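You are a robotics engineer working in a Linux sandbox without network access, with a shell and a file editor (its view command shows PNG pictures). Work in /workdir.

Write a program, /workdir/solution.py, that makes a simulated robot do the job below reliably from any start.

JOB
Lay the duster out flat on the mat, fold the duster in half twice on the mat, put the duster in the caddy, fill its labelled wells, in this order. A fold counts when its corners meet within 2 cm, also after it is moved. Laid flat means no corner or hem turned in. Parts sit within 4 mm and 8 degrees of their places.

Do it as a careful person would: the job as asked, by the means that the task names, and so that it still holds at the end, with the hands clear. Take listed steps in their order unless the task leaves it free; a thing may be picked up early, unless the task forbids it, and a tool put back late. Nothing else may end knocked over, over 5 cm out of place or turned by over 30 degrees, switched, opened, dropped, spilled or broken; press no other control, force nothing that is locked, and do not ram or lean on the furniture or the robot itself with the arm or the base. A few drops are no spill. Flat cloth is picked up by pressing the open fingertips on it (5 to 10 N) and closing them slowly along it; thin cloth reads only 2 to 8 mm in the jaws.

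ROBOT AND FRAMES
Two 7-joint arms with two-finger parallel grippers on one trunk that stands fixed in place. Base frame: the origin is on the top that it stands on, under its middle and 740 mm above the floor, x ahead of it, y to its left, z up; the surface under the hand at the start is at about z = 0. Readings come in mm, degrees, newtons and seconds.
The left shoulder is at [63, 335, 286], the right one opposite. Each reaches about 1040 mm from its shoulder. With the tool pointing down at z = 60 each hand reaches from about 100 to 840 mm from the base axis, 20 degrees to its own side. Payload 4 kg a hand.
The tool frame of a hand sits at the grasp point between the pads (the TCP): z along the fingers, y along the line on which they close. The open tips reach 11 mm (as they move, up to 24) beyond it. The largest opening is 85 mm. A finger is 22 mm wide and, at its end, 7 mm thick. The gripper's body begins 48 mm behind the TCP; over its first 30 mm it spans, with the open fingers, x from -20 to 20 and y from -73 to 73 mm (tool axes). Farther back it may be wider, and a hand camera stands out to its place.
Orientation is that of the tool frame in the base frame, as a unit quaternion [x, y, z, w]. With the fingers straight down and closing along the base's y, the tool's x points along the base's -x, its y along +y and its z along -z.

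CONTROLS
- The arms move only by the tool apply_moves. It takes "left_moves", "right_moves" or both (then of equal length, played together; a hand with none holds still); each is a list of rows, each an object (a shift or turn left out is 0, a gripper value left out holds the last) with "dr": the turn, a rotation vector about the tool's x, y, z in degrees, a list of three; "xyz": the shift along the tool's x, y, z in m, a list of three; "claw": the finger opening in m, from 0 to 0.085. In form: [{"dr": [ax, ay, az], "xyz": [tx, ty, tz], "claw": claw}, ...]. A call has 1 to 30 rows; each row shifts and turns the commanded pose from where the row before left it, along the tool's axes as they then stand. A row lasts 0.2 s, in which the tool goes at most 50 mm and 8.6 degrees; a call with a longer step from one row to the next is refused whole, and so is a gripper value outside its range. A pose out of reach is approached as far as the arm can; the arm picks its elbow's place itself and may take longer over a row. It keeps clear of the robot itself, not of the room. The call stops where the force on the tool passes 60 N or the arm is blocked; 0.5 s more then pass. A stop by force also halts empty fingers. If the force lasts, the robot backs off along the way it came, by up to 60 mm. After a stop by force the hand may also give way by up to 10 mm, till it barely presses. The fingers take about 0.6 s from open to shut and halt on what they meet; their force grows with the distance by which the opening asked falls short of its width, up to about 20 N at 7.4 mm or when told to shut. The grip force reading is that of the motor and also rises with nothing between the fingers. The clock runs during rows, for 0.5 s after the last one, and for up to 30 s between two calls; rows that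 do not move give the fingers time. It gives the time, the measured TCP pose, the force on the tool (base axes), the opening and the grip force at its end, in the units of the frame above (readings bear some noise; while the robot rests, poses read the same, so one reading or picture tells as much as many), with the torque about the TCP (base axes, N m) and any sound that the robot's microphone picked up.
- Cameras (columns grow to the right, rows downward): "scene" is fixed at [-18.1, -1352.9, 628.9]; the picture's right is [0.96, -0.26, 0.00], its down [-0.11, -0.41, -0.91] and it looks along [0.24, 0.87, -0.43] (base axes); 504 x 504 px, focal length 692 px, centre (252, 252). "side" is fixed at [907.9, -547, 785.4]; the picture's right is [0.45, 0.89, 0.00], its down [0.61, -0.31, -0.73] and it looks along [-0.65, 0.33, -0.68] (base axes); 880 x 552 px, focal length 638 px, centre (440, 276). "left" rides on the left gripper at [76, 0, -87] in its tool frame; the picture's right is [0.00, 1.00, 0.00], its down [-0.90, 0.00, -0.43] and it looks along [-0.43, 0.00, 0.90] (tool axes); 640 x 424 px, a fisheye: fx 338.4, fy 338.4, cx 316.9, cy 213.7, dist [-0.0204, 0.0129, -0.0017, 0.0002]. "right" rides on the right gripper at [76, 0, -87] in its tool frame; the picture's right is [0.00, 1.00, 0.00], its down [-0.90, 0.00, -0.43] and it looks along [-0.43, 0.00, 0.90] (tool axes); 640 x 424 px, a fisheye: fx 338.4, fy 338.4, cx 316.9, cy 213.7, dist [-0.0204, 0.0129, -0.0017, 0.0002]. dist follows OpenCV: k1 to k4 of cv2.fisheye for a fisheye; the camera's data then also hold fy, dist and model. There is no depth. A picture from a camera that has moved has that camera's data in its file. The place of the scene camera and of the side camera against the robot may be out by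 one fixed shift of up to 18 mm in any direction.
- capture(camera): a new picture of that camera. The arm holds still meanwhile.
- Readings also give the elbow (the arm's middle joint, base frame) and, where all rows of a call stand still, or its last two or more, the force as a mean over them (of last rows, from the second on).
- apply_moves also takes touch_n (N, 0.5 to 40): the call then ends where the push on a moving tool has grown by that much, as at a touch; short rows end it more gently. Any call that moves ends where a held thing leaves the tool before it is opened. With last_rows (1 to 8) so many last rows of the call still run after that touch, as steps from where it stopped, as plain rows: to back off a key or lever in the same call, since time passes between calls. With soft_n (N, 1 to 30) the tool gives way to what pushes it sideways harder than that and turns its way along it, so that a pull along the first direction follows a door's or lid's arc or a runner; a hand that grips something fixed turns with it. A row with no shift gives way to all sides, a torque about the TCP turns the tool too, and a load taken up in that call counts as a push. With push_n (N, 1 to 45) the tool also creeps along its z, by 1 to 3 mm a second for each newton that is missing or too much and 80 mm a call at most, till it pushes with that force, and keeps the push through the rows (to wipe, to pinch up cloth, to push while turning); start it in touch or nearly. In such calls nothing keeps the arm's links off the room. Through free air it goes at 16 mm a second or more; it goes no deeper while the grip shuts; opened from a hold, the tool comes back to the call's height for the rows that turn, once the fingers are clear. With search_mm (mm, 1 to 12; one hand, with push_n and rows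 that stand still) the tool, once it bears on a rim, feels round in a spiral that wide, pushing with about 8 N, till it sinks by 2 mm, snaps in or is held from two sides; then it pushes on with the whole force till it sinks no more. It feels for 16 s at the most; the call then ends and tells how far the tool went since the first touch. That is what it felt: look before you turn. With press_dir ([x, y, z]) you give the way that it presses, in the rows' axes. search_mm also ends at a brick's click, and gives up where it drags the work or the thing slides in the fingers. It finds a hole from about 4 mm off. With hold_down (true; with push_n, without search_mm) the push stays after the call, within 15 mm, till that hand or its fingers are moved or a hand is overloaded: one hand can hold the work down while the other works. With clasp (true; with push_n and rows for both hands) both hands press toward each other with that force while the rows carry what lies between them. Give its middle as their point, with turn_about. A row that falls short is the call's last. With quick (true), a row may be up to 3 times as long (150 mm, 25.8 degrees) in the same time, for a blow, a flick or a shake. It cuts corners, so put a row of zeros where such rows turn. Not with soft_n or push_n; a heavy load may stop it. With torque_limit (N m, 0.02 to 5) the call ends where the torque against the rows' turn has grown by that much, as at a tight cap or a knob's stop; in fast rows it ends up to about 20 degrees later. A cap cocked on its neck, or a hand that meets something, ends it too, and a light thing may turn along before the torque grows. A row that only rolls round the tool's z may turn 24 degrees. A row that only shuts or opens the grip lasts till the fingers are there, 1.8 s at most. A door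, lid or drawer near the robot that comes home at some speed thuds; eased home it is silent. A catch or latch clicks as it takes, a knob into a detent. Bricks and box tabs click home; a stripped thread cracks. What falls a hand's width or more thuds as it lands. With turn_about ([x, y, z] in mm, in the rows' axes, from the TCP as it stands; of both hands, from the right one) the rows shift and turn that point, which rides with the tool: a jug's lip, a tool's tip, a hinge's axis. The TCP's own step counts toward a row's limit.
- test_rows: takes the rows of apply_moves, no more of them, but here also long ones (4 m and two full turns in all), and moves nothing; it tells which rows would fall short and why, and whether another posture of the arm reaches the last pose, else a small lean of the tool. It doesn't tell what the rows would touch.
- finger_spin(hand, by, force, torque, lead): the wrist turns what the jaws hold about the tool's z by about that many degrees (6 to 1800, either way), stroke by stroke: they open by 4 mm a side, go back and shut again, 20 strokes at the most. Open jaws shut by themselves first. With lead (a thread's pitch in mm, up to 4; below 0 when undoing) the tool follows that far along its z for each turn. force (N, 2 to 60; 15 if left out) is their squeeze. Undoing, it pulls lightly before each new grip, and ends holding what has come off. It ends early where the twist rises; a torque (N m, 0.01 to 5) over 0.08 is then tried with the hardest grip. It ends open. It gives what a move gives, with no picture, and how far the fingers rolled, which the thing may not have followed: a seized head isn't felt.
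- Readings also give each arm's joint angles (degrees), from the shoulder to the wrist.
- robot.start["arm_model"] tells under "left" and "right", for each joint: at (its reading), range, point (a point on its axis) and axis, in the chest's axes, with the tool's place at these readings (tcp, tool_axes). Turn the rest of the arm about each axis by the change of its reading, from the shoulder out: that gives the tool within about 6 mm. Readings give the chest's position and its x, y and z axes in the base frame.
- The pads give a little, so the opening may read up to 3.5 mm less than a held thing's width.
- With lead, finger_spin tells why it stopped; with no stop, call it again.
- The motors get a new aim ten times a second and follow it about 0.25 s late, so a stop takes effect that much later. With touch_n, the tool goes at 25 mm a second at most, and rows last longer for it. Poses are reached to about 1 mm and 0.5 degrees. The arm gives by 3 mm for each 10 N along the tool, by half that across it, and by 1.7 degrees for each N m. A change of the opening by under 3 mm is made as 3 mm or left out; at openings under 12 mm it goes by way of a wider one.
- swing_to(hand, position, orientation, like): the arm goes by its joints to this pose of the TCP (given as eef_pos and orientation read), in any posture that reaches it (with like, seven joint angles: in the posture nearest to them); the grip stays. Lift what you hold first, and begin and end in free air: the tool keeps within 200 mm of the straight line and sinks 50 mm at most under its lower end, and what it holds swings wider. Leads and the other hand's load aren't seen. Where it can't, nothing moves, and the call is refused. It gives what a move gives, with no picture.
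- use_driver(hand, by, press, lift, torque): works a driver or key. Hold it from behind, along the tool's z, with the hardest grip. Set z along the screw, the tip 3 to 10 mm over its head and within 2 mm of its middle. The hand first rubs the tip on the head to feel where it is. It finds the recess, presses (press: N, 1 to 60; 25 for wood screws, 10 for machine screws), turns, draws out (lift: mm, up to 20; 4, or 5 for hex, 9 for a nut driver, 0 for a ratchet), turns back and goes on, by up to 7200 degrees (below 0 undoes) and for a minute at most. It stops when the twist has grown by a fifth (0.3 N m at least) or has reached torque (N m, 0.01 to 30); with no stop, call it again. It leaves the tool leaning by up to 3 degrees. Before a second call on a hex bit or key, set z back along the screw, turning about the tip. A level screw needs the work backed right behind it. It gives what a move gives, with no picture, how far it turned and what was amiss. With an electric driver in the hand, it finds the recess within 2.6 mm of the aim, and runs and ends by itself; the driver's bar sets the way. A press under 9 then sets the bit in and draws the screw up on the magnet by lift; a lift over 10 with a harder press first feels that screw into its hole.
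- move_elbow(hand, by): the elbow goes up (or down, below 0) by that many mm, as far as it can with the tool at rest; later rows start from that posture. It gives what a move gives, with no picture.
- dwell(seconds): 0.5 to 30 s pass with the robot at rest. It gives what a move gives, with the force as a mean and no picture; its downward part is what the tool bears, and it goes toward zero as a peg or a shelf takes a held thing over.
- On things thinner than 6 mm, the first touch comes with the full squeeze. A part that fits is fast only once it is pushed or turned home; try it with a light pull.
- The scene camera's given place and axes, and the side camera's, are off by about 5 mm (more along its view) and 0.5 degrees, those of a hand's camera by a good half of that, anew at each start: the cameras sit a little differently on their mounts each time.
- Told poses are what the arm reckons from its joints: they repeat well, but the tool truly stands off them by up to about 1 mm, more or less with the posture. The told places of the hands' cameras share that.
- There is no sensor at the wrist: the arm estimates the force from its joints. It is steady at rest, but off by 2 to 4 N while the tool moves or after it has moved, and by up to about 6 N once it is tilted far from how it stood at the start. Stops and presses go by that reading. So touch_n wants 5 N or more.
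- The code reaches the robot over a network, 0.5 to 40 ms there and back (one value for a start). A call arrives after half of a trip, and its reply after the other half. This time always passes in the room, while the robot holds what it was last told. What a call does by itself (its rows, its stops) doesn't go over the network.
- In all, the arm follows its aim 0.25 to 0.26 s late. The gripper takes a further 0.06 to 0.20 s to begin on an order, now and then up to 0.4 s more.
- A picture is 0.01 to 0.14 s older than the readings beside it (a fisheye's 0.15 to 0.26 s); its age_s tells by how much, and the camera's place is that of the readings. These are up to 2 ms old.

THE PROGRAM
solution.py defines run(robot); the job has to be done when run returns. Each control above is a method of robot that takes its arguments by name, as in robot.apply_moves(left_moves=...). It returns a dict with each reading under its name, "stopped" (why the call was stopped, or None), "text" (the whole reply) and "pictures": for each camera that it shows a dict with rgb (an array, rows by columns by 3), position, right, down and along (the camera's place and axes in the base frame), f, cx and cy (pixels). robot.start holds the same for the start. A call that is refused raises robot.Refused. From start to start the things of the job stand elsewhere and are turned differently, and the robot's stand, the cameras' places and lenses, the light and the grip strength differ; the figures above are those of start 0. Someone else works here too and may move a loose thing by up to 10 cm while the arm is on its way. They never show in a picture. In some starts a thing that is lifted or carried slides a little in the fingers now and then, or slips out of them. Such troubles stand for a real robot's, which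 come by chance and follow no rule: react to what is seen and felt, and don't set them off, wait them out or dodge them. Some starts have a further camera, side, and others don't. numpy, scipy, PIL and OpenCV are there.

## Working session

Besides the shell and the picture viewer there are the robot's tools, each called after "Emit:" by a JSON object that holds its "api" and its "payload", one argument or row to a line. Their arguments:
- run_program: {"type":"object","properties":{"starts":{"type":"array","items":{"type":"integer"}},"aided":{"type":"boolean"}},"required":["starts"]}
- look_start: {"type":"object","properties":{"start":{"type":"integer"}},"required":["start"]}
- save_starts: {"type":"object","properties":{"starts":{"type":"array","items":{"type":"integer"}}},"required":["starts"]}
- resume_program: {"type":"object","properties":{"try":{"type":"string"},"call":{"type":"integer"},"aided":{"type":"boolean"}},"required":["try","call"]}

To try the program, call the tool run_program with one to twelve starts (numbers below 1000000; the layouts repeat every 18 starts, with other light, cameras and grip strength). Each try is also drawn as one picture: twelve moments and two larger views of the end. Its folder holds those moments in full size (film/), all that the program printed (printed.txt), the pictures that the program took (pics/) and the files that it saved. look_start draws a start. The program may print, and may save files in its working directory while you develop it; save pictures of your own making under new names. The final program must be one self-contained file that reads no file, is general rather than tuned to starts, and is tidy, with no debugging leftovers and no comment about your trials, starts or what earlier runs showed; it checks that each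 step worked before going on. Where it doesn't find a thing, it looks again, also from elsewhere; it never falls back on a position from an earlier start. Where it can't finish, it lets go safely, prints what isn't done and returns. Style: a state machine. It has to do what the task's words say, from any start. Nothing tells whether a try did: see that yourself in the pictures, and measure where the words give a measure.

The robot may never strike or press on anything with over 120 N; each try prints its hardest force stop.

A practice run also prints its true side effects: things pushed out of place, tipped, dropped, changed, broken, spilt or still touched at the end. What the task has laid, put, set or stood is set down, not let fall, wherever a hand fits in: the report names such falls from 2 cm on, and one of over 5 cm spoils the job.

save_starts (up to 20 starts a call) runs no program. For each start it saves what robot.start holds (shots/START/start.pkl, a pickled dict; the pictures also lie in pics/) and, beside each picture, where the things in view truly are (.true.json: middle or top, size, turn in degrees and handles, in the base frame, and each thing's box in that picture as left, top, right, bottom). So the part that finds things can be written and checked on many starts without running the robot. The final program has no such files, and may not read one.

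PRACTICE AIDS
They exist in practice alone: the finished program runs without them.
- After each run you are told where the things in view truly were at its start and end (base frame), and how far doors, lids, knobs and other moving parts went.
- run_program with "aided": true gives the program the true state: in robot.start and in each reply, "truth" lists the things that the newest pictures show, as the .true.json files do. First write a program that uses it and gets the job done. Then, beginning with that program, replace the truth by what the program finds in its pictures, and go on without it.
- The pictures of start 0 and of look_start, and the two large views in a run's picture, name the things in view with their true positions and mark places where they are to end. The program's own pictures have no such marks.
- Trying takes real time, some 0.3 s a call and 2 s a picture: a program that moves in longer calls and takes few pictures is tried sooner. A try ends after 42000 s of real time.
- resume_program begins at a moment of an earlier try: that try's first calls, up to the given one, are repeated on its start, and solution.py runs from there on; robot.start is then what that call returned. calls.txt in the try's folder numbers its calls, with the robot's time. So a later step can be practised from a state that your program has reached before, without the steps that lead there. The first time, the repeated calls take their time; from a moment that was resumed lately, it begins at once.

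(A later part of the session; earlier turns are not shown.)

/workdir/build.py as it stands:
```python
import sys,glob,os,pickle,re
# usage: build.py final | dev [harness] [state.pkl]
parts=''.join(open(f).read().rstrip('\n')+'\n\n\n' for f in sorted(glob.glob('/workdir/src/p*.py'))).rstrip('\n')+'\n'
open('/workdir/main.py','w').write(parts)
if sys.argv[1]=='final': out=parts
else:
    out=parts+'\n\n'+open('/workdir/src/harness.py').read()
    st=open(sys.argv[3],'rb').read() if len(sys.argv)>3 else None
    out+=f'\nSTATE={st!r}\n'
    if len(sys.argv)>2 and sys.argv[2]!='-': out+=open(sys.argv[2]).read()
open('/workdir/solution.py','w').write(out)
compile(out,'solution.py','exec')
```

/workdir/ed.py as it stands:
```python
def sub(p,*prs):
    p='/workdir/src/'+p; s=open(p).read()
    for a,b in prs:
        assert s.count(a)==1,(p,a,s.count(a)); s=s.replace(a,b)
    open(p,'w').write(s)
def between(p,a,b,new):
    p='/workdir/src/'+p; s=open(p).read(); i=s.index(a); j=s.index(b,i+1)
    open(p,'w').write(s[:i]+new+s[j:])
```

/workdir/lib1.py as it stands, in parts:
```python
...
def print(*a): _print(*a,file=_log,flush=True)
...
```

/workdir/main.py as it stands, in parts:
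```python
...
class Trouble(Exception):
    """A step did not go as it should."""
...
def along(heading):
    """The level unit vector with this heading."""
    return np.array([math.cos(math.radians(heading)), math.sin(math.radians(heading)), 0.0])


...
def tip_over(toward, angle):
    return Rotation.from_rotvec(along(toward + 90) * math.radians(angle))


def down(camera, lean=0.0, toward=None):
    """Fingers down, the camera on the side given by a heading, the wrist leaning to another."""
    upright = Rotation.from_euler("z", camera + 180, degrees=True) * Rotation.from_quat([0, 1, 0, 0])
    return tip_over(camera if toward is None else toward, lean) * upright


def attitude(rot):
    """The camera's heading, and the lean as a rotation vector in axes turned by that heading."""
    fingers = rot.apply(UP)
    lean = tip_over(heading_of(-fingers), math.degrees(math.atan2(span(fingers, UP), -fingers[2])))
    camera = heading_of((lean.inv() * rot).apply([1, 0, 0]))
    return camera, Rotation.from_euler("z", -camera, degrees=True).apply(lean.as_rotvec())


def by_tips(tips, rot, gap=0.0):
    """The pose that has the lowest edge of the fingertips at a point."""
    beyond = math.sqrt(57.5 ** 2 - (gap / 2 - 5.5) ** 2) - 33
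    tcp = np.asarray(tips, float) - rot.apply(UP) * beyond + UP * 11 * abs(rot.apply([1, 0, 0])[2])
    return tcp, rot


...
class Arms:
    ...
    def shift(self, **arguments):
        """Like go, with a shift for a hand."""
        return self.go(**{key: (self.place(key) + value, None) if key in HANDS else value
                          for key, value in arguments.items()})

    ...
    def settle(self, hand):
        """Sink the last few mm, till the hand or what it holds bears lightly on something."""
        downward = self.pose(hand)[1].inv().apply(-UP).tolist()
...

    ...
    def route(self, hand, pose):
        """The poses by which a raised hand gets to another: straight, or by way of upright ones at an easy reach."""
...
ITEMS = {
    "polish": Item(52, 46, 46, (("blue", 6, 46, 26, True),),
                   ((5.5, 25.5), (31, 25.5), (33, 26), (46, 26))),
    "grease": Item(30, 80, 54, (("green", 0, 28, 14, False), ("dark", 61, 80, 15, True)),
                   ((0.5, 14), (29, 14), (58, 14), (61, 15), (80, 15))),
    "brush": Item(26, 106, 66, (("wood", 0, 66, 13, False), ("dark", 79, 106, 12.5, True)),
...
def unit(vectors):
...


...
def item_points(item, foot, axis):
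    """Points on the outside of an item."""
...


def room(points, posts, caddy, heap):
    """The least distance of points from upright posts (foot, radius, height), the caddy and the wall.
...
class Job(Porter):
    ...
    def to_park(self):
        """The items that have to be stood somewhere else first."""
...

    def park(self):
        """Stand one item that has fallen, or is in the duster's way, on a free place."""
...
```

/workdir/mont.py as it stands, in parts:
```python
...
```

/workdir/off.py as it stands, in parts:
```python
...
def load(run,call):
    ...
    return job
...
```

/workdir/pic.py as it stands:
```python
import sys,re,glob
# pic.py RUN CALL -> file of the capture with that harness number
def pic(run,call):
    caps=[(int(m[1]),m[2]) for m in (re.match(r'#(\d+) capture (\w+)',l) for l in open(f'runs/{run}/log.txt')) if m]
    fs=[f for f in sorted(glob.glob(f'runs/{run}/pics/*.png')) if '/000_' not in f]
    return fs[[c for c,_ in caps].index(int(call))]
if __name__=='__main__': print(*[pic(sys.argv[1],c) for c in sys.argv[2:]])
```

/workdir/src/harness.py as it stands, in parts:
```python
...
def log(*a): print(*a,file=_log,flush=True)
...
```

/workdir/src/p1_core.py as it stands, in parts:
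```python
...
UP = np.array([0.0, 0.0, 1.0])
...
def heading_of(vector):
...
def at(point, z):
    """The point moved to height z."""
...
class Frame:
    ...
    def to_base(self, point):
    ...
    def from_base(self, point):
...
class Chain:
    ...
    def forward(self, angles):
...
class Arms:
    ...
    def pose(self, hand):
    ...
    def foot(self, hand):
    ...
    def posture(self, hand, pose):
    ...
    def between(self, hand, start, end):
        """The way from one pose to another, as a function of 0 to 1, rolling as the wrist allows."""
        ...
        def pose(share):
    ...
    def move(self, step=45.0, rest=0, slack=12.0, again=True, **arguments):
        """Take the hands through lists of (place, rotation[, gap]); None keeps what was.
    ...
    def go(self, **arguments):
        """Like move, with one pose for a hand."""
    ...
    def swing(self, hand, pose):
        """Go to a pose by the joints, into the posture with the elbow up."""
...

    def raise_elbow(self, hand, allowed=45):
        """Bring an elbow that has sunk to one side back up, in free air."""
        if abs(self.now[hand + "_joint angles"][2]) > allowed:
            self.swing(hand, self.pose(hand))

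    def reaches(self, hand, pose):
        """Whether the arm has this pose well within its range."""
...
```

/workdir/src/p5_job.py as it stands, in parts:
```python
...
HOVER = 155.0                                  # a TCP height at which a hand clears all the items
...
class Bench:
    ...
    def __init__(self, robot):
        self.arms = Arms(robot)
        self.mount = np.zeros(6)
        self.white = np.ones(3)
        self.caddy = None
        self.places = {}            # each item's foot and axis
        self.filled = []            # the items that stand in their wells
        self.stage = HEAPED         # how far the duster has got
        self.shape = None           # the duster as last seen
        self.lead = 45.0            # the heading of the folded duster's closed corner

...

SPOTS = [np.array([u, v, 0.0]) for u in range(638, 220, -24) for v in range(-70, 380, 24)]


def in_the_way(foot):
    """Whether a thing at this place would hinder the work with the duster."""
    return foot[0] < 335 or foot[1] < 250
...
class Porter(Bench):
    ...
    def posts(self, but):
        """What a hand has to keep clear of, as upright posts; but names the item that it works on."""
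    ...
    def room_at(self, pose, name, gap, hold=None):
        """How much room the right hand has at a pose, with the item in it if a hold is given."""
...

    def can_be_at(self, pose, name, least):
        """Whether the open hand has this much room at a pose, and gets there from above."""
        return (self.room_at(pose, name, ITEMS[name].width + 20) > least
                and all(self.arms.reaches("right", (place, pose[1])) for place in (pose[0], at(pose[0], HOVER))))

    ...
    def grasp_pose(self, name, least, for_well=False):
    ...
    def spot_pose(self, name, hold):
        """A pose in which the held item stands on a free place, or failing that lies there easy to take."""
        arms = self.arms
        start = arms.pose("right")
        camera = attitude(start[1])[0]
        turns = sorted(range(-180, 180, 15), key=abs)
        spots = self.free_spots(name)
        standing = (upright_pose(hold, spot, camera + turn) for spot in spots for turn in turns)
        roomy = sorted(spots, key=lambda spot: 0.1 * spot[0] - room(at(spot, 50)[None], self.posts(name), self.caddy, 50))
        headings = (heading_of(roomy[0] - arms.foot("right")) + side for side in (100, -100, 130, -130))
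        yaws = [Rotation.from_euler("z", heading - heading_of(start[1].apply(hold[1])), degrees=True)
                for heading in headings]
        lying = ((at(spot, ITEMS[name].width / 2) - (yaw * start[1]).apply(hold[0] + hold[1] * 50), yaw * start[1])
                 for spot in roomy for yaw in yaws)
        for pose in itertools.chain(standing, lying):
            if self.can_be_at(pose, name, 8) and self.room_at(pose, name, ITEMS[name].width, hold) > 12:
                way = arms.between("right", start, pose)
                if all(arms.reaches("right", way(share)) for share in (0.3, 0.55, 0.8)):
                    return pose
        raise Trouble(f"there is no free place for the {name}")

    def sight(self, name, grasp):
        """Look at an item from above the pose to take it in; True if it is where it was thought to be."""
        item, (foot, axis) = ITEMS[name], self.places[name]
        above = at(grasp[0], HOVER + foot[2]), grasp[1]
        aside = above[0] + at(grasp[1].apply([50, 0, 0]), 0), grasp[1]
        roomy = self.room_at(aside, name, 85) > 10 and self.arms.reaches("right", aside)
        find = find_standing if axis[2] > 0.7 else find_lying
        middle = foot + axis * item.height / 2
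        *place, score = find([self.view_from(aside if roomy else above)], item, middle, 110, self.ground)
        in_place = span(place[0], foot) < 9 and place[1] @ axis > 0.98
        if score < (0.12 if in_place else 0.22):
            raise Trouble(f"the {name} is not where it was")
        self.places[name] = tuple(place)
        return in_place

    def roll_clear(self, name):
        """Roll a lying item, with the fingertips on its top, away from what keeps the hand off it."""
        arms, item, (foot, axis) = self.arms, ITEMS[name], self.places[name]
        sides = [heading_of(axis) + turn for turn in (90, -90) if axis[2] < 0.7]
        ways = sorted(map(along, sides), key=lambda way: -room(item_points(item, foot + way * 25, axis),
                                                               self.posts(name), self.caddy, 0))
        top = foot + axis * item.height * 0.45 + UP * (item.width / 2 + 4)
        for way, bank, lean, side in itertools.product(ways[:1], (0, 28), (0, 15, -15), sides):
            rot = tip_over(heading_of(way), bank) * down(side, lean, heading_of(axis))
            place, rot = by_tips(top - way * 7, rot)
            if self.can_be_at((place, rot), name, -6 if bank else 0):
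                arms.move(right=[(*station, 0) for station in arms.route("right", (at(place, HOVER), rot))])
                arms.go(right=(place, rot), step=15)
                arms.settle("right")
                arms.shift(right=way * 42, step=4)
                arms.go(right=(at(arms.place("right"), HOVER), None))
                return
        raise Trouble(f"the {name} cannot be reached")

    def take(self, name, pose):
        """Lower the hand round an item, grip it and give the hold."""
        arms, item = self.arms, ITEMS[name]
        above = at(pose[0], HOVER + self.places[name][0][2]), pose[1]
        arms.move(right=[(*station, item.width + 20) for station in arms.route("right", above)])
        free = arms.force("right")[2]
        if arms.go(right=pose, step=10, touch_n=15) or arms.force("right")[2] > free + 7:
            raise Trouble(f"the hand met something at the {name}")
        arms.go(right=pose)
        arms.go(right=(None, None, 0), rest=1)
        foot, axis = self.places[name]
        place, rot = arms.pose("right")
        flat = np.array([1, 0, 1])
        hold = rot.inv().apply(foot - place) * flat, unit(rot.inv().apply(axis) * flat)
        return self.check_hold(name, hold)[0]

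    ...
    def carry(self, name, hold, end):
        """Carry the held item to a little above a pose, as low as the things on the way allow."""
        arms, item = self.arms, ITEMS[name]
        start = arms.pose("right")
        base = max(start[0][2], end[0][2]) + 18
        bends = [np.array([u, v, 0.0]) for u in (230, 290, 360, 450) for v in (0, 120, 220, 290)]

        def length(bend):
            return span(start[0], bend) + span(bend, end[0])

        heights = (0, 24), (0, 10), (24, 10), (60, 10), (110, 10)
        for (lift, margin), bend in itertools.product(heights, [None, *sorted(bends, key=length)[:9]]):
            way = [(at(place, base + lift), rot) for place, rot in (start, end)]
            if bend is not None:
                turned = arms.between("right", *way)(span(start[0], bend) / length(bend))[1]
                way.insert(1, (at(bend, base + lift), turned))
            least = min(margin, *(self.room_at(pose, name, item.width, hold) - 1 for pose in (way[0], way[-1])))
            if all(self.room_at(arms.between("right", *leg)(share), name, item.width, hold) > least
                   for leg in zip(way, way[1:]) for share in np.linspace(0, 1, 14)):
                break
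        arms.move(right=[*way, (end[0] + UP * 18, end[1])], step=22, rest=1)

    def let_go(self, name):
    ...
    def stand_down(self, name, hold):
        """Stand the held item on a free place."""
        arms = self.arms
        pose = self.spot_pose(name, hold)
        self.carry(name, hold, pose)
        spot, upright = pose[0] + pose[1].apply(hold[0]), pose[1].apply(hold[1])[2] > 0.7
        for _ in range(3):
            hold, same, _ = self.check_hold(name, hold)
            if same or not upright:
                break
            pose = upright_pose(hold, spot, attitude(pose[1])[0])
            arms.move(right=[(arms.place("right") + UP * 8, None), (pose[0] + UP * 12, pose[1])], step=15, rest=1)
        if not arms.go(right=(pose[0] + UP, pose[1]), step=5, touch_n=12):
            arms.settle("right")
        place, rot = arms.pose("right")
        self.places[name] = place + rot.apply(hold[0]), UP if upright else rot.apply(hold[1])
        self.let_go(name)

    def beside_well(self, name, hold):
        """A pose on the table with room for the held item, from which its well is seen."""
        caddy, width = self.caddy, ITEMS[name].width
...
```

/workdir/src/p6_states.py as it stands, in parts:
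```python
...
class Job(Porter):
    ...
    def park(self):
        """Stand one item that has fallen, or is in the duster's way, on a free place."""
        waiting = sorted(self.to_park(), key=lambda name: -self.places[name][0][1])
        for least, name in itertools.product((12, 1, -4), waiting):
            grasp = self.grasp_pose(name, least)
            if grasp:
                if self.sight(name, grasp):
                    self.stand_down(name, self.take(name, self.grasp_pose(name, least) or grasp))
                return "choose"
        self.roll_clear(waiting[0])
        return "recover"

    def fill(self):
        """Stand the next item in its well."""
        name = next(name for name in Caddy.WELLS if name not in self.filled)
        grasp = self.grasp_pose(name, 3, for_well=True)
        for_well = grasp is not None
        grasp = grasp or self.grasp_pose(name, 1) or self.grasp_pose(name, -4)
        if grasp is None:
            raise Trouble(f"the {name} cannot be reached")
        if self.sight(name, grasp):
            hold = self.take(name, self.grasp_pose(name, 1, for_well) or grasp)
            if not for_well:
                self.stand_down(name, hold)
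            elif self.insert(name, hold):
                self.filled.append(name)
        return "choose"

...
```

```bash
cd /workdir && cat > lg.sh <<'E'
# lg.sh RUN FROM TO
awk -v a=$2 -v b=$3 '/^#[0-9]/{n=substr($1,2)+0} n>=a&&n<=b' runs/$1/log.txt | sed 's/\(left\|right\) joints allow.*//; s/ own \[\[.*//' | grep -v '> *$' | grep -v '^ *$' | cut -c1-${4:-190}
E
sh lg.sh 158_start63 218 236; echo; sh lg.sh 158_start63 84 92; echo; sh lg.sh 158_start57 309 320
```

```text
#218 t=441.9 ap r [460.4 248.   30.6] F=[1.3 1.4 0.2] gap=50.4 J=[  0  50   8  92 -46  43 -66] 
#219 t=442.6 ap r [459.8 248.8  29. ] F=[-0.4  1.6  0.7] gap=50.4 J=[  0  50   8  92 -46  44 -66] 
#220 t=443.9 ap r [460.  248.8  29.1] F=[1.2 0.8 1.1] gap=28.8 J=[  0  50   8  91 -46  44 -66] 
#221 capture right
   held 30 [-38.5   0.   32.8] was [-38.1  -0.   32.6] tilt -0.6
#222 t=450.5 ap r [458.5 234.9  65.9] F=[-0.8 -1.2 -0.6] gap=28.8 J=[  79   99   78  132   18  -43 -114] 
#223 capture right
      true grease stick [470.9 241.8  59. ] tilt 1
   held 30 [-38.3   0.   33.2] was [-38.1  -0.   32.6] tilt -0.6
#224 t=452.1 ap r [457.5 235.2  49.2] F=[-3.  -2.1 -1. ] gap=28.8 J=[  80  101   76  131   16  -42 -115] 
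#225 t=454.2 ap r [457.4 234.8  47.1] F=[-2.3 -1.3  3.9] gap=28.8 J=[  80  101   75  131   16  -41 -114] 
#226 t=455.5 ap r [457.4 234.8  45.1] F=[-1.3  0.1  1.3] gap=48.3 J=[  80  101   75  131   16  -41 -114] 
#227 t=457.0 ap r [457.4 234.6 155. ] F=[-0.9 -1.1  0.3] gap=48.3 J=[  79   90   92  135   38  -46 -118] 
== fill after call 227 rt=546 cpu=39
#228 t=460.9 ap r [466.7 306.5 154.7] F=[-1.1 -0.7 -1.7] gap=85.2 J=[  49   81  110   78   95  -98 -175] 
     > right hand out of reach, approached as far as the arm can: row 8 (row 8: joint 7 at its end (1 is at the shoulder); short by 8.0 mm and 6.0 degrees) 
#229 t=461.6 ap r [465.8 307.  154.6] F=[-0.4  1.2  0.6] gap=85.2 J=[  49   80  110   78   95  -98 -175] 
     > right hand out of reach, approached as far as the arm can: row 1 (row 1: joint 7 at its end (1 is at the shoulder); short by 9.0 mm and 6.0 degrees) 
!! TROUBLE a move fell short of its pose
== recover after call 229 rt=549 cpu=39
#230 t=462.5 ap l [-70.6 271.7 298.9] F=[0.7 0.1 0.8] gap=85.2 J=[ 64  -4  18 112   2  72  -2] 
#230 t=462.5 ap r [465.6 307.  154.6] F=[-0.4  1.2  0.6] gap=85.2 J=[  49   80  110   78   95  -98 -175] 
#231 t=463.4 ap l [-70.6 271.7 298.9] F=[0.7 0.1 0.8] gap=85.2 J=[ 64  -4  18 112   2  72  -2] 
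#231 t=463.4 ap r [464.  307.6 168.6] F=[-0.3  0.3  0.8] gap=85.2 J=[  48   80  111   77   95 -100 -175] 
     > right hand out of reach, approached as far as the arm can: row 2 (row 2: joint 7 at its end (1 is at the shoulder); short by 16.0 mm and 0.0 degrees) 
#232 t=464.1 ap l [-70.6 271.7 298.9] F=[0.8 0.2 0.8] gap=85.2 J=[ 64  -4  18 112   2  72  -2] 
#232 t=464.1 ap r [462.6 307.2 168.8] F=[1.1 0.1 0.2] gap=85.2 J=[  49   80  111   77   95 -100 -175] 
     > right hand out of reach, approached as far as the arm can: row 1 (row 1: joint 7 at its end (1 is at the shoulder); short by 16.0 mm and 8.0 degrees) 
#233 t=464.8 ap l [-70.6 271.7 298.9] F=[0.7 0.1 0.8] gap=85.2 J=[ 64  -4  18 112   2  72  -2] 
#233 t=464.8 ap r [462.7 307.1 168.6] F=[1.2 0.2 0.2] gap=85.2 J=[  49   80  111   77   95 -100 -175] 
     > right hand out of reach, approached as far as the arm can: row 1 (row 1: joint 7 at its end (1 is at the shoulder); short by 16.0 mm and 8.0 degrees) 
!! TROUBLE a move fell short of its pose
== recover after call 233 rt=552 cpu=39
#234 t=465.7 ap l [-70.6 271.7 298.9] F=[0.7 0.3 0.8] gap=85.2 J=[ 64  -4  18 112   2  72  -2] 
#234 t=465.7 ap r [462.7 307.1 168.6] F=[1.1 0.1 0.2] gap=85.2 J=[  49   80  111   77   95 -100 -175] 
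#235 t=466.6 ap l [-70.6 271.7 298.9] F=[0.7 0.3 0.8] gap=85.2 J=[ 64  -4  18 112   2  72  -2] 
#235 t=466.6 ap r [460.6 308.2 183.2] F=[-0.1  0.4 -0.6] gap=85.2 J=[  48   79  112   75   96 -102 -176] 
#236 t=467.3 ap l [-70.6 271.7 298.9] F=[0.7 0.3 0.8] gap=85.2 J=[ 64  -4  18 112   2  72  -2] 
#236 t=467.3 ap r [460.8 308.1 183.4] F=[ 0.1  0.4 -0.6] gap=85.2 J=[  48   79  112   76   96 -102 -176] 
     > right hand out of reach, approached as far as the arm can: row 1 (row 1: joint 7 at its end (1 is at the shoulder); short by 15.0 mm and 9.0 degrees) 

#84 t=162.7 ap r [455.6 348.7  72.8] F=[-0.8 -3.  -0.7] gap=26.7 J=[ -13  112  -68  108   23 -113   77] 
#85 capture right
      true round brush [470.9 359.2  71. ] tilt 1
   held 26 [-53.3   0.   20.1] was [-55.7  -0.   20. ] tilt -2.1
#86 t=164.3 ap r [453.8 350.6  56.8] F=[-0.4 -4.7 -1.3] gap=26.7 J=[ -12  113  -67  107   24 -112   76] 
#87 t=166.3 ap r [452.3 352.6  56. ] F=[-0.6 -3.2  1.2] gap=26.7 J=[ -12  113  -67  106   24 -112   74] stopped in row 8 (right hand): the arm was blocked (forearm on something outside); the
#88 t=167.4 ap r [452.1 352.8  56.4] F=[-0.3 -3.1  0.5] gap=44.4 J=[ -12  113  -67  106   24 -112   74] 
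#89 t=168.7 ap r [452.5 353.1 153.6] F=[-0.1 -3.1  0.4] gap=44.4 J=[ -12  105  -76  115   17 -115   82] 
== park after call 89 rt=194 cpu=18
#90 t=170.9 ap r [454.  303.1 197.6] F=[-1.  -2.4  0.6] gap=85.2 J=[ -10  122 -107  125   28 -117  120] stopped in row 3 (right hand): the arm was blocked (upper arm on something outside); t
     > right hand out of reach, approached as far as the arm can: row 2 (row 2: joint 2, 6 at its end (1 is at the shoulder); short by 20.0 mm and 4.0 degrees) 
#91 t=171.9 ap r [454.  355.3 169.9] F=[-0.9 -1.9 -1. ] gap=85.2 J=[ -13  122  -94  114   34 -105  105] 
!! TROUBLE a move was stopped: stopped in row 3 (right hand): the arm was blocked (upper arm on something outside); the commanded pose is now the measured one
== recover after call 91 rt=214 cpu=18
#92 t=172.9 ap l [-69.9 270.8 299.8] F=[ 0.1 -0.3  0.4] gap=85.2 J=[ 65  -5  18 112   2  72  -2] 
#92 t=172.9 ap r [454.5 354.7 169.8] F=[-2.1 -2.5 -0.4] gap=85.2 J=[ -13  122  -94  115   34 -105  105] 

#309 t=573.1 ap r [180.5 300.9  27.4] F=[-0.2 -0.8 -1.4] gap=26.5 J=[37 46 -2 95  2 40 55] 
#310 capture right
   held 26 [-58.2   0.   16.6] was [-55.8  -0.   14.5] tilt 2.2
#311 t=577.7 ap r [243.9 350.8  73.2] F=[ 0.6 -0.3  0.8] gap=26.5 J=[-23  97 -56  66 -21  72 125] 
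#312 capture right
      true round brush [229.8 355.7  71. ] tilt 0
   held 26 [-56.3   0.   15.6] was [-55.8  -0.   14.5] tilt 1.7
#313 t=579.3 ap r [246.4 353.2  61. ] F=[ 0.1 -0.2 -0.3] gap=26.5 J=[-22  98 -56  63 -20  72 126] 
#314 t=581.4 ap r [251.4 356.7  56.5] F=[-0.1 -0.4  2.1] gap=26.5 J=[-21  98 -56  62 -20  73 127] 
#315 t=582.7 ap r [251.6 356.9  56. ] F=[ 1.3 -0.6  2.8] gap=44.0 J=[-21  98 -56  62 -20  73 126] 
#316 t=584.0 ap r [247.2 353.1 139.6] F=[-0.8  0.6  2.2] gap=44.0 J=[-24  90 -59  70 -23  70 121] 
#317 t=584.8 ap r [251.4 356.8 154.6] F=[-2.5 -0.8 -0.7] gap=44.0 J=[-24  89 -60  70 -23  70 121] 
== fill after call 317 rt=679 cpu=45
#318 t=591.9 ap r [267.9 322.  155.7] F=[-2.3  1.1  0.7] gap=85.3 J=[  -4   67  -85   79 -114  -90    4] 
#319 t=597.0 sw r [241.1 431.1 138.4] F=[ 0.4 -9.3  3.8] gap=82.9 J=[ -1  53 -60 100 -89 -39 -73] stopped (right hand): the arm was blocked (hand on something outside); the commanded pose is
     > hardest press of base, trunk or arm so far: 58 N stops so far: 1 stopped (right hand): the arm was blocked (hand on something outside); the commanded pose is now the measured one
!! TROUBLE a swing was stopped: stopped (right hand): the arm was blocked (hand on something outside); the commanded pose is now the measured one
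== recover after call 319 rt=690 cpu=45
#320 t=598.0 ap l [-69.  264.7 299.5] F=[0.5 0.8 0.1] gap=85.3 J=[ 44  -3  -2 111   0  72  -1] 
#320 t=598.0 ap r [241.1 430.8 138.3] F=[ 0.9 -9.3  3.3] gap=82.9 J=[ -1  53 -60 100 -89 -38 -74] 
```

```bash
cd /workdir && cp -r src keep/src_158 && cat > e1.py <<'E'
from ed import *
sub('p1_core.py',
('''    def raise_elbow(self''','''    def stations(self, hand, start, end):
        """Poses a short way apart, from one pose to another."""
        count = max(np.linalg.norm(end[0] - start[0]) / 80, (start[1].inv() * end[1]).magnitude() / 0.25)
        return [self.between(hand, start, end)(share) for share in np.linspace(0, 1, int(count) + 2)]

    def can_tilt(self, hand, start, end):
        """Whether the arm gets from one pose to another with its elbow up and without a jump."""
        poses = self.stations(hand, start, end)
        return (all(self.reaches(hand, pose) for pose in poses[1:])
                and np.abs(np.diff([self.posture(hand, pose)[0] for pose in poses], axis=0)).max() < 40)

    def tilt(self, hand, pose):
        """Go to a pose by short swings; in rows the elbow would sink on the way."""
        for station in self.stations(hand, self.pose(hand), pose)[1:]:
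            self.swing(hand, station)

    def raise_elbow(self'''))
sub('p5_job.py',
('''            if self.can_be_at(pose, name, 8) and self.room_at(pose, name, ITEMS[name].width, hold) > 12:
                way = arms.between("right", start, pose)
                if all(arms.reaches("right", way(share)) for share in (0.3, 0.55, 0.8)):
                    return pose
''','''            if (self.room_at(pose, name, ITEMS[name].width, hold) > 12 and self.can_be_at(pose, name, 8)
                    and arms.can_tilt("right", *((at(place, 70), rot) for place, rot in (start, pose)))):
                return pose
'''),
('''        bends = [np.array([u, v, 0.0]) for u in (230, 290, 360, 450) for v in (0, 120, 220, 290)]
''','''        tilting = end[1].apply(hold[1])[2] - start[1].apply(hold[1])[2] > 0.5
        bends = [np.array([u, v, 0.0]) for u in (230, 290, 360, 450) for v in (0, 120, 220, 290) if not tilting]
'''),
('''        arms.move(right=[*way, (end[0] + UP * 18, end[1])], step=22, rest=1)
''','''        if tilting:
            arms.go(right=way.pop(0), step=22)
            arms.tilt("right", way.pop())
        arms.move(right=[*way, (end[0] + UP * 18, end[1])], step=22, rest=1)
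'''),
('''        pose = self.spot_pose(name, hold)
''','''        start, pose = arms.pose("right"), self.spot_pose(name, hold)
'''),
('''UP if upright else rot.apply(hold[1])
        self.let_go(name)
''','''UP if upright else rot.apply(hold[1])
        self.let_go(name)
        if upright and start[1].apply(hold[1])[2] < 0.5:
            arms.tilt("right", (at(start[0], HOVER), start[1]))
'''))
E
python e1.py && python build.py dev k1.py && cat > t5.py <<'E'
from off import *
import glob,time
np.set_printoptions(precision=0,suppress=True)
def fake(job,pose):
    a=job.arms; a.now=dict(a.now); a.now['right_eef_pos']=a.frame.to_base(pose[0]); a.now['right_orientation']=(a.frame.turn*pose[1]).as_quat()
seen=set()
for f in sorted(glob.glob('runs/158_*/state_*park.pkl')):
    run,call=f.split('/')[1],int(f.split('state_')[1][:3]); job=load(run,call); a=job.arms
    w=[n for n in job.to_park() if job.places[n][1][2]<.7]
    if not w: continue
    name=w[0]; key=(run,*np.round(job.places[name][0][:2]/40))
    if key in seen: continue
    seen.add(key); t=time.time()
    g=job.grasp_pose(name,12) or job.grasp_pose(name,1) or job.grasp_pose(name,-4)
    if not g: print(run,call,name,'no grasp',job.places[name][0],round(heading_of(job.places[name][1]))); continue
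    fake(job,g); foot,axis=job.places[name]; hold=g[1].inv().apply(foot-g[0])*[1,0,1],unit(g[1].inv().apply(axis)*[1,0,1])
    try: p=job.spot_pose(name,hold)
    except Trouble as e: print(run,call,e); continue
    out=[]
    for z in(70,155):
        ps=a.stations('right',(at(g[0],z),g[1]),(at(p[0],z),p[1])); J=[a.posture('right',q)[0] for q in ps]
        dev=[a.frame.from_base(a.chains['right'].forward((j+k)/2)[0])-(q[0]+r[0])/2 for j,k,q,r in zip(J,J[1:],ps,ps[1:])]
        out+=[len(ps),np.abs(dev).max(0),round(np.abs(np.diff(J,axis=0)).max())]
    print(run,call,name,foot[:2],'->',(p[0]+p[1].apply(hold[0])),J[-1],*out,f'{time.time()-t:.0f}s')
E
python t5.py
```

```text
158_start1018 27 grease [313. 182.] -> [590. 290.   0.] [-23.  78.  -0.  30. -60. 100. 114.] 8 [6. 7. 2.] 29 8 [4. 6. 2.] 24 0s
158_start1018 94 brush [440. 287.] -> [280. 165.  13.] [ 18.  33.  -0.  96. -11.  69. 115.] 4 [1. 2. 0.] 17 4 [1. 2. 0.] 18 2s
158_start1018 107 brush [279. 165.] -> [422. 314.   0.] [-13.  65.  -0.  63. -60.  92. 133.] 8 [1. 4. 2.] 28 8 [1. 2. 2.] 21 0s
158_start1018 148 oil [337. 309.] -> [278. 266.   0.] [ -7.  54.  -0.  89. -56.  85. 147.] 8 [4. 4. 2.] 27 8 [3. 3. 2.] 20 2s
158_start1018 180 brush [410. 311.] -> [280. 165.  13.] [ 30.  21.  -0. 112.   0.  47.  99.] 13 [0. 0. 0.] 13 13 [0. 0. 0.] 13 4s
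158_start57 25 brush [307.  20.] -> [590. 314.   0.] [-26.  78.  -0.  57. -86.  94. 135.] 10 [1. 2. 1.] 18 10 [2. 2. 1.] 15 0s
158_start57 109 grease [420. 326.] -> [280. 189.  15.] [ 16.  27.  -0. 104. -18.  56. 124.] 12 [0. 0. 0.] 22 12 [0. 0. 0.] 19 2s
158_start57 122 grease [280. 190.] -> [398. 266.   0.] [-18.  64.  -0.  72. -59.  96. 142.] 8 [1. 4. 2.] 28 8 [2. 3. 2.] 21 1s
158_start57 148 brush [523. 316.] -> [191.  34.  13.] [  35.   19.    0.  125.   18.   60. -129.] 7 [1. 1. 1.] 18 7 [1. 1. 0.] 17 2s
158_start57 160 brush [193.  33.] -> [350. 170.   0.] [  43.   31.    0.  115.   54.   55. -137.] 8 [2. 5. 2.] 30 8 [1. 4. 2.] 20 8s
158_start57 204 brush [241. 152.] -> [638. 194.   0.] [-37.  82.  -0.  44. -78. 105. 128.] 8 [7. 5. 2.] 36 8 [4. 4. 2.] 27 7s
158_start57 217 brush [302. 238.] -> [302. 236.  26.] [ 41.  29.   0. 101.  20.  53.  75.] 2 [0. 0. 0.] 0 2 [0. 0. 0.] 0 6s
158_start57 219 brush [295. 247.] -> [230. 266.   0.] [ -0.  64.  -0.  74. -51. 101. 147.] 8 [1. 4. 2.] 23 8 [1. 3. 2.] 18 0s
158_start57 261 grease [440. 315.] -> [470. 266.   0.] [  38.   56.    0.   84.   66.   78. -140.] 8 [2. 3. 2.] 16 8 [2. 2. 2.] 14 1s
158_start57 303 brush [223. 267.] -> [230. 362.   0.] [  1.  73.  -0.  73. -74. 101. 147.] 8 [4. 3. 2.] 29 8 [3. 2. 2.] 23 1s
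158_start58 125 brush [513. 325.] -> [280. 115.  13.] [ 10.  21.  -0. 115. -18.  53. 129.] 6 [1. 2. 0.] 18 6 [1. 2. 1.] 19 3s
158_start58 168 brush [280. 115.] -> [518. 314.   0.] [-18.  77.  -0.  33. -59. 103. 119.] 8 [3. 5. 2.] 35 8 [3. 4. 2.] 25 0s
158_start58 211 oil [364. 309.] -> [374. 266.   0.] [-16.  55.  -0.  87. -61.  82. 144.] 8 [2. 4. 2.] 21 8 [2. 3. 2.] 17 1s
158_start58 237 grease [467. 301.] -> [280. 115.  15.] [ 15.  27.  -0. 105. -12.  65. 117.] 5 [1. 2. 0.] 19 5 [1. 2. 0.] 20 3s
158_start58 292 grease [254. 195.] -> [230. 242.   0.] [ -2.  67.  -0.  75. -52. 106. 151.] 8 [1. 4. 2.] 28 8 [1. 3. 2.] 21 0s
158_start58 352 grease [233. 247.] -> [374. 194.   0.] [  44.   57.    0.   82.   49.   92. -147.] 8 [1. 3. 2.] 26 8 [1. 3. 2.] 21 10s
158_start58 369 grease [288. 249.] -> [254. 266.   0.] [ -1.  65.  -0.  69. -50. 104. 145.] 8 [1. 4. 2.] 24 8 [1. 3. 2.] 19 0s
158_start59 26 brush [270. -22.] -> [184. 285.  13.] [  37.   41.    0.   78.    5.   75. -106.] 6 [3. 1. 0.] 13 6 [2. 1. 0.] 13 2s
158_start59 103 brush [281. 264.] -> [350. 290.   0.] [-12.  65.  -0.  76. -63.  95. 145.] 8 [1. 3. 2.] 19 8 [1. 2. 2.] 15 2s
158_start59 172 brush [417. 282.] -> [262. 296.  13.] [  43.   37.    0.   91.   30.   61. -145.] 3 [0. 2. 0.] 10 3 [0. 2. 0.] 11 15s
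158_start59 185 brush [277. -12.] -> [422. 266.   0.] [-15.  48.  -0.  87. -55.  71. 133.] 8 [5. 4. 3.] 34 8 [5. 2. 3.] 24 1s
158_start59 259 grease [302. 260.] -> [422. 266.   0.] [  44.   55.    0.   86.   64.   80. -142.] 8 [2. 3. 2.] 18 8 [1. 2. 2.] 15 5s
158_start59 273 brush [423. 335.] -> [190.  32.  13.] [  42.   20.    0.  122.   15.   62. -131.] 7 [1. 1. 1.] 17 7 [1. 1. 1.] 16 2s
158_start59 286 brush [190.  32.] -> [230. 314.   0.] [ 19.  26.  -0. 130.  56. -27. -28.] 12 [8. 3. 3.] 37 12 [6. 3. 1.] 20 10s
158_start59 329 brush no grasp [396. 416.  13.] 3
158_start60 25 brush [274.  14.] -> [566. 266.   0.] [-28.  84.  -0.  41. -77. 107. 126.] 10 [1. 2. 1.] 21 10 [2. 2. 0.] 15 0s
158_start60 97 brush [519. 287.] -> [470. 218.   0.] [ 32.  37.   0. 112.  77.  49.  41.] 13 [ 4. 12.  2.] 32 13 [ 9.  9. 15.] 58 3s
158_start60 125 oil [440. 343.] -> [280. 190.  18.] [ 16.  28.  -0. 103. -17.  57. 124.] 12 [0. 0. 0.] 23 12 [0. 0. 0.] 19 3s
158_start60 139 oil [280. 191.] -> [446. 266.   0.] [-23.  66.  -0.  78. -71.  93. 146.] 8 [2. 4. 2.] 25 8 [2. 3. 2.] 18 0s
158_start60 166 grease [336. 364.] -> [257. 264.  15.] [  42.   31.    0.  103.   35.   52. -139.] 5 [1. 0. 1.] 21 5 [1. 0. 1.] 20 7s
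158_start60 179 grease [304. 237.] -> [254. 218.   0.] [ -4.  63.  -0.  77. -46. 102. 151.] 8 [1. 4. 2.] 25 8 [1. 3. 2.] 19 0s
158_start60 222 brush [336. 185.] -> [470. 170.   0.] [  37.   66.    0.   78.   62.   99. -149.] 8 [2. 2. 1.] 16 8 [1. 2. 1.] 13 1s
158_start60 263 grease no grasp [194. 432.  15.] -172
158_start63 26 brush [328. -44.] -> [566. 266.   0.] [-28.  83.  -0.  43. -78. 106. 128.] 9 [2. 3. 1.] 21 9 [3. 2. 0.] 15 1s
158_start63 76 brush [320. -65.] -> [304. 237.  13.] [ 25.  38.  -0.  82.  -5.  73. 104.] 5 [3. 1. 0.] 15 5 [3. 1. 0.] 15 3s
158_start63 132 oil [431. 293.] -> [304. 261.  18.] [ 29.  40.   0.  78.   2.  73. 100.] 13 [0. 0. 0.] 20 13 [0. 0. 0.] 19 3s
158_start63 158 oil [305. 262.] -> [470. 266.   0.] [-23.  63.  -0.  75. -67.  89. 140.] 8 [2. 3. 2.] 20 8 [2. 2. 2.] 16 2s
158_start63 160 oil [302. 241.] -> [398. 314.   0.] [-15.  59.  -0.  86. -74.  82. 146.] 8 [2. 3. 2.] 20 8 [3. 3. 2.] 16 1s
158_start63 188 oil [407. 318.] -> [470. 266.   0.] [-24.  68.  -0.  74. -71.  94. 143.] 8 [2. 2. 2.] 15 8 [2. 2. 2.] 14 1s
```

```bash
cd /workdir && sh lg.sh 158_start59 329 350 150 | grep -v 'standing\|lying\|capture\|ap l\|cloth' | head -40; sh lg.sh 158_start1018 176 186 120| grep -v 'capture\|ap l\|cloth'; python mont.py a.png 2 640 $(python pic.py 158_start1018 182 184)
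```

```text
== park after call 329 rt=746 cpu=54
#330 t=673.3 ap r [441.9 410.4 157.4] F=[ 0.5 -0.1  0.3] gap=0.0 J=[  28   47   34   78  -58   52 -105] 
#331 t=676.0 ap r [442.8 411.8  56.3] F=[2.  0.3 2.6] gap=0.0 J=[ 25  54  28  81 -66  42 -95] 
#332 t=678.1 ap r [442.7 412.   53. ] F=[ 0.4 -0.3  4.9] gap=0.0 J=[ 24  55  27  81 -66  42 -95] 
#333 t=680.8 ap r [444.8 368.5  50.8] F=[2.3 1.6 1.4] gap=0.0 J=[ 22  52  25  89 -69  39 -86] 
#334 t=682.1 ap r [445.2 369.4 155.3] F=[1.7 0.  0.4] gap=0.0 J=[  26   43   32   85  -57   50 -101] 
== recover after call 334 rt=762 cpu=54
#335 t=683.2 ap r [445.3 369.5 155.3] F=[ 1.6 -0.1  0.4] gap=22.0 J=[  25   43   32   85  -57   50 -101] 
#336 t=684.7 ap r [445.3 369.3 183.8] F=[0.4 0.  1.7] gap=22.0 J=[  26   41   34   83  -54   52 -104] 
#337 t=686.4 ap r [375.7 218.3 280.3] F=[1.1 1.1 0.2] gap=84.7 J=[ 37  27  41  83 -23  76 -99] 
      true round brush [449.7 413.   14. ] tilt 90
#339 t=690.9 ap r [217.3   2.8 367.6] F=[2.2 1.3 0.4] gap=84.7 J=[ 60 -28  25 114   9  78   8] 
#341 t=694.8 ap r [379.9 -18.6 265.6] F=[ 0.8 -0.2  0.7] gap=84.7 J=[ 32  11  54 107 -11  74 -10] 
#342 t=697.9 sw r [379.6 -18.7 265.4] F=[ 2.3  0.2 -0.2] gap=84.7 J=[-13   8   1 106  -3  73 -21] 
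== park after call 343 rt=779 cpu=56
#344 t=703.5 ap r [443.7 406.1 155.9] F=[ 0.4 -1.1  0.4] gap=0.0 J=[  16   44   12   77  -39   43 -117] 
#345 t=705.5 ap r [443.9 405.2  56.1] F=[0.6 0.8 1.8] gap=0.0 J=[  12   52    6   82  -45   31 -107] 
#346 t=707.6 ap r [443.9 406.3  52.6] F=[-0.8 -1.3  5.2] gap=0.0 J=[  12   52    5   82  -45   30 -106] 
#347 t=710.3 ap r [445.5 363.2  50.4] F=[0.7 2.1 0.7] gap=0.0 J=[  7  49   1  90 -47  26 -99] 
#348 t=712.2 ap r [446.  364.2 154.4] F=[ 0.4 -0.1  0.7] gap=0.0 J=[  12   40   10   86  -40   40 -110] 
== recover after call 348 rt=793 cpu=57
#349 t=713.3 ap r [446.  364.2 154.3] F=[ 0.5 -0.1  0.6] gap=22.0 J=[  12   40   10   86  -40   40 -110] 
#350 t=714.2 ap r [445.6 363.3 185. ] F=[ 0.9  0.9 -0.3] gap=22.0 J=[  14   38   12   84  -38   44 -113] 
   standing 26 [459.7  43.6  48. ] 0 0.28
   lying 26 [441.8  60.3  61. ] 119 0.11
#177 t=339.2 ap r [217.4   4.2 366.8] F=[-0.4  1.3  1.5] gap=85.2 J=[ 27 -23  10 114  -2  77  27] 
   standing 26 [459.8  43.6  48. ] 0 0.27
   lying 26 [502.9  26.7  61. ] 160 0.21
#179 t=342.6 ap r [485.5 173.4 241.8] F=[ 0.2 -0.6  1.8] gap=85.2 J=[ 12  32  20  77 -11  73 -17] 
   standing 26 [484.4 115.4  48. ] 0 0.19
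   lying 26 [409.6 311.2  13. ] 5 0.6
== park after call 180 rt=405 cpu=29
#181 t=345.1 ap r [512.6 320.1 167.7] F=[-0.6 -0.   0.9] gap=85.2 J=[ 16  54  22  49 -18  80 -39] 
   lying 26 [388.8 336.8  13. ] -29 0.48
== park after call 182 rt=408 cpu=30
#183 t=347.3 ap r [483.  282.3 168.7] F=[-0.1  0.6  3.6] gap=85.2 J=[  4  52  18  58 -36  85 -59] 
   lying 26 [387.3 312.   13. ] 2 0.35
== park after call 184 rt=411 cpu=30
#185 t=349.3 ap r [493.  314.2 168. ] F=[0.1 0.7 1.4] gap=85.2 J=[ 12  56  19  44 -22  88 -42] 
   lying 26 [387.1 334.9  13. ] -26 0.45
== park after call 186 rt=413 cpu=30
```

View /workdir/a.png

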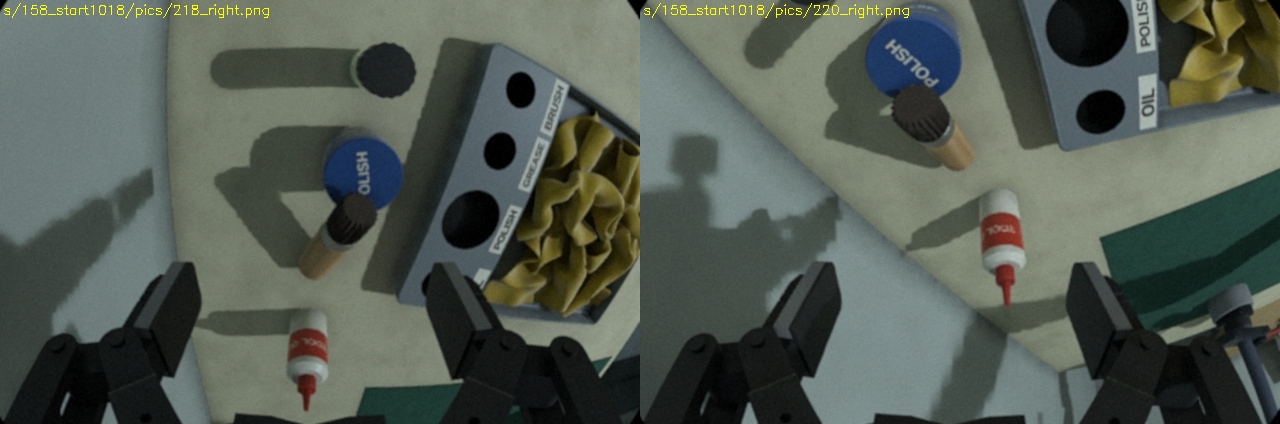

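```bash
cd /workdir && cat > e1.py <<'E'
from ed import *
between('p5_job.py','    def roll_clear(self','    def take(self','''    def roll_clear(self, name):
        """Push or roll a fallen item, with the fingertips, away from what it leans on or what keeps the hand off it."""
        arms, item, (foot, axis) = self.arms, ITEMS[name], self.places[name]
        way = max((along(heading_of(axis) + turn) for turn in (90, -90)),
                  key=lambda way: room(item_points(item, foot + way * 25, axis), self.posts(name), self.caddy, 0))
        for (behind, above, bank, travel), side, lean in itertools.product(NUDGES, (0, 180), (0, 15, -15)):
            camera = heading_of(axis if bank else way) + side
            place, rot = by_tips(foot + axis * item.height * 0.45 - way * behind + UP * (item.width / 2 + above),
                                 tip_over(heading_of(way), bank) * down(camera, lean, heading_of(axis)))
            if axis[2] < 0.7 and self.can_be_at((place, rot), name, -7 if bank else 0, gap=0):
                arms.move(right=[(*station, 0) for station in arms.route("right", (at(place, HOVER), rot))])
                arms.go(right=(place, rot), step=10, touch_n=12)
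                if above > 0:
                    arms.settle("right")
                arms.shift(right=way * travel, step=4)
                arms.go(right=(at(arms.place("right"), HOVER), None))
                return
        raise Trouble(f"the {name} cannot be reached")

''')
sub('p5_job.py',
('''for v in range(-70, 380, 24)]
''','''for v in range(-70, 380, 24)]

# Ways to move a lying item: how far behind its middle and above its top the fingertips begin, their lean, their travel.
NUDGES = (40, -18, 0, 70), (7, 4, 0, 42), (15, 8, 40, 34), (11, 8, 40, 22), (7, 8, 40, 12)
'''),
('''    def can_be_at(self, pose, name, least):
        """Whether the open hand has this much room at a pose, and gets there from above."""
        return (self.room_at(pose, name, ITEMS[name].width + 20) > least''',
'''    def can_be_at(self, pose, name, least, gap=None):
        """Whether the hand, open for an item or to a gap, has this much room at a pose and gets there from above."""
        return (self.room_at(pose, name, ITEMS[name].width + 20 if gap is None else gap) > least'''),
('''        self.places[name] = tuple(place)
''','''        self.places[name] = tuple(place)
        self.doubts = 0 if in_place else self.doubts + 1
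'''),
('''        self.filled = []  ''','''        self.doubts = 0             # how many looks in a row have shown an item at another place
        self.filled = []  '''))
between('p6_states.py','        for least, name in itertools.product((12, 1, -4), waiting):','    def fill(self','''        grasps = ((name, least, self.grasp_pose(name, least)) for least in (12, 1, -4) for name in waiting)
        name, least, grasp = next((choice for choice in grasps if choice[2]), (waiting[0], 0, None))
        if grasp is None or self.doubts > 2:
            self.doubts = 0
            self.roll_clear(name)
            return "recover"
        if self.sight(name, grasp):
            self.stand_down(name, self.take(name, self.grasp_pose(name, least) or grasp))
        return "choose"

''')
E
python e1.py && python build.py dev k1.py; cat > t1.py <<'E'
from off import *
np.set_printoptions(precision=0,suppress=True)
for run,call in (('158_start59',329),('158_start60',263),('155_start59',146),('155_start60',165),('158_start1018',184),('158_start1018',186)):
    job=load(run,call); w=job.to_park(); a=job.arms
    a.now=dict(a.now,right_eef_pos=[300,0,200],right_orientation=[0,1,0,0])
    a.move=lambda **k:0; a.route=lambda h,p:print('  ',p[0],attitude(p[1])) or []; a.go=lambda **k:0; a.shift=lambda **k:print('   shift',k['right']); a.settle=lambda h:0
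    print(run,job.places[w[0]][0],heading_of(job.places[w[0]][1]))
    try: job.roll_clear(w[0])
    except Trouble as t: print(t)
E
python t1.py; sh lg.sh 158_start58 125 131 140
```

```text
158_start59 [396. 416.  13.] 3.2000194977480603
   [444. 418. 155.] (3.2000194977480514, array([1., 0., 0.]))
   shift [  2. -34.   0.]
158_start60 [194. 432.  15.] -171.7332919271237
   [160. 419. 155.] (-171.7332919271237, array([-1., -0.,  0.]))
   shift [  2. -12.   0.]
155_start59 [427. 408.  15.] 20.000000000000007
   [461. 420. 155.] (19.99999999999999, array([ 1., -0.,  0.]))
   shift [ 12. -32.   0.]
155_start60 [536. 431.  13.] -6.666704275282972
   [582. 421. 155.] (-6.6667042752829815, array([1., 0., 0.]))
   shift [ -3. -22.   0.]
158_start1018 [387. 312.  13.] 1.5999415025736803
   [436. 273. 155.] (91.59994150257369, array([0., 0., 0.]))
   shift [-2. 70.  0.]
158_start1018 [387. 335.  13.] -26.0
   [418. 275. 155.] (63.99999999999998, array([0., 0., 0.]))
   shift [31. 63.  0.]
#125 capture right
   cloth [[388, -193], [588, -226], [611, -42], [410, 10]] sides [202.1 185.5 206.8 204.1] area 0.328 blunt [18.9 23.  69.1 15.8]
== park after call 125 rt=255 cpu=21
#126 t=225.4 ap r [489.  336.7 165.4] F=[ 0.6  1.8 -0.2] gap=85.3 J=[  2  56  -2  45 -14  83 102] 
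#127 capture right
   lying 26 [512.5 326.9  13. ] 149 0.81
#128 t=226.8 ap r [488.9 339.8 168.2] F=[0.9 2.8 0.3] gap=46.4 J=[  3  56  -2  44 -14  83 102] 
#129 t=231.3 ap r [489.5 341.   92.7] F=[-0.   3.   0.5] gap=46.4 J=[  2  60  -3  50 -14  73 105] stopped in row 10 (right hand): the force 
!! TROUBLE the hand met something at the brush
== recover after call 129 rt=264 cpu=22
#130 t=232.4 ap l [-68.7 270.5 300.1] F=[0.4 0.3 0.6] gap=85.3 J=[ 57  -4  11 112   1  72   0] 
#130 t=232.4 ap r [488.5 340.3  92.4] F=[-0.1  2.5  0.1] gap=68.4 J=[  2  60  -3  51 -14  73 105] 
#131 t=233.7 ap l [-68.7 270.5 300.1] F=[0.4 0.4 0.7] gap=85.3 J=[ 57  -4  11 112   1  72   0] 
#131 t=233.7 ap r [488.  339.1 184.9] F=[ 0.6  2.1 -0.1] gap=68.4 J=[  2  55  -3  43 -13  85 101] 
```

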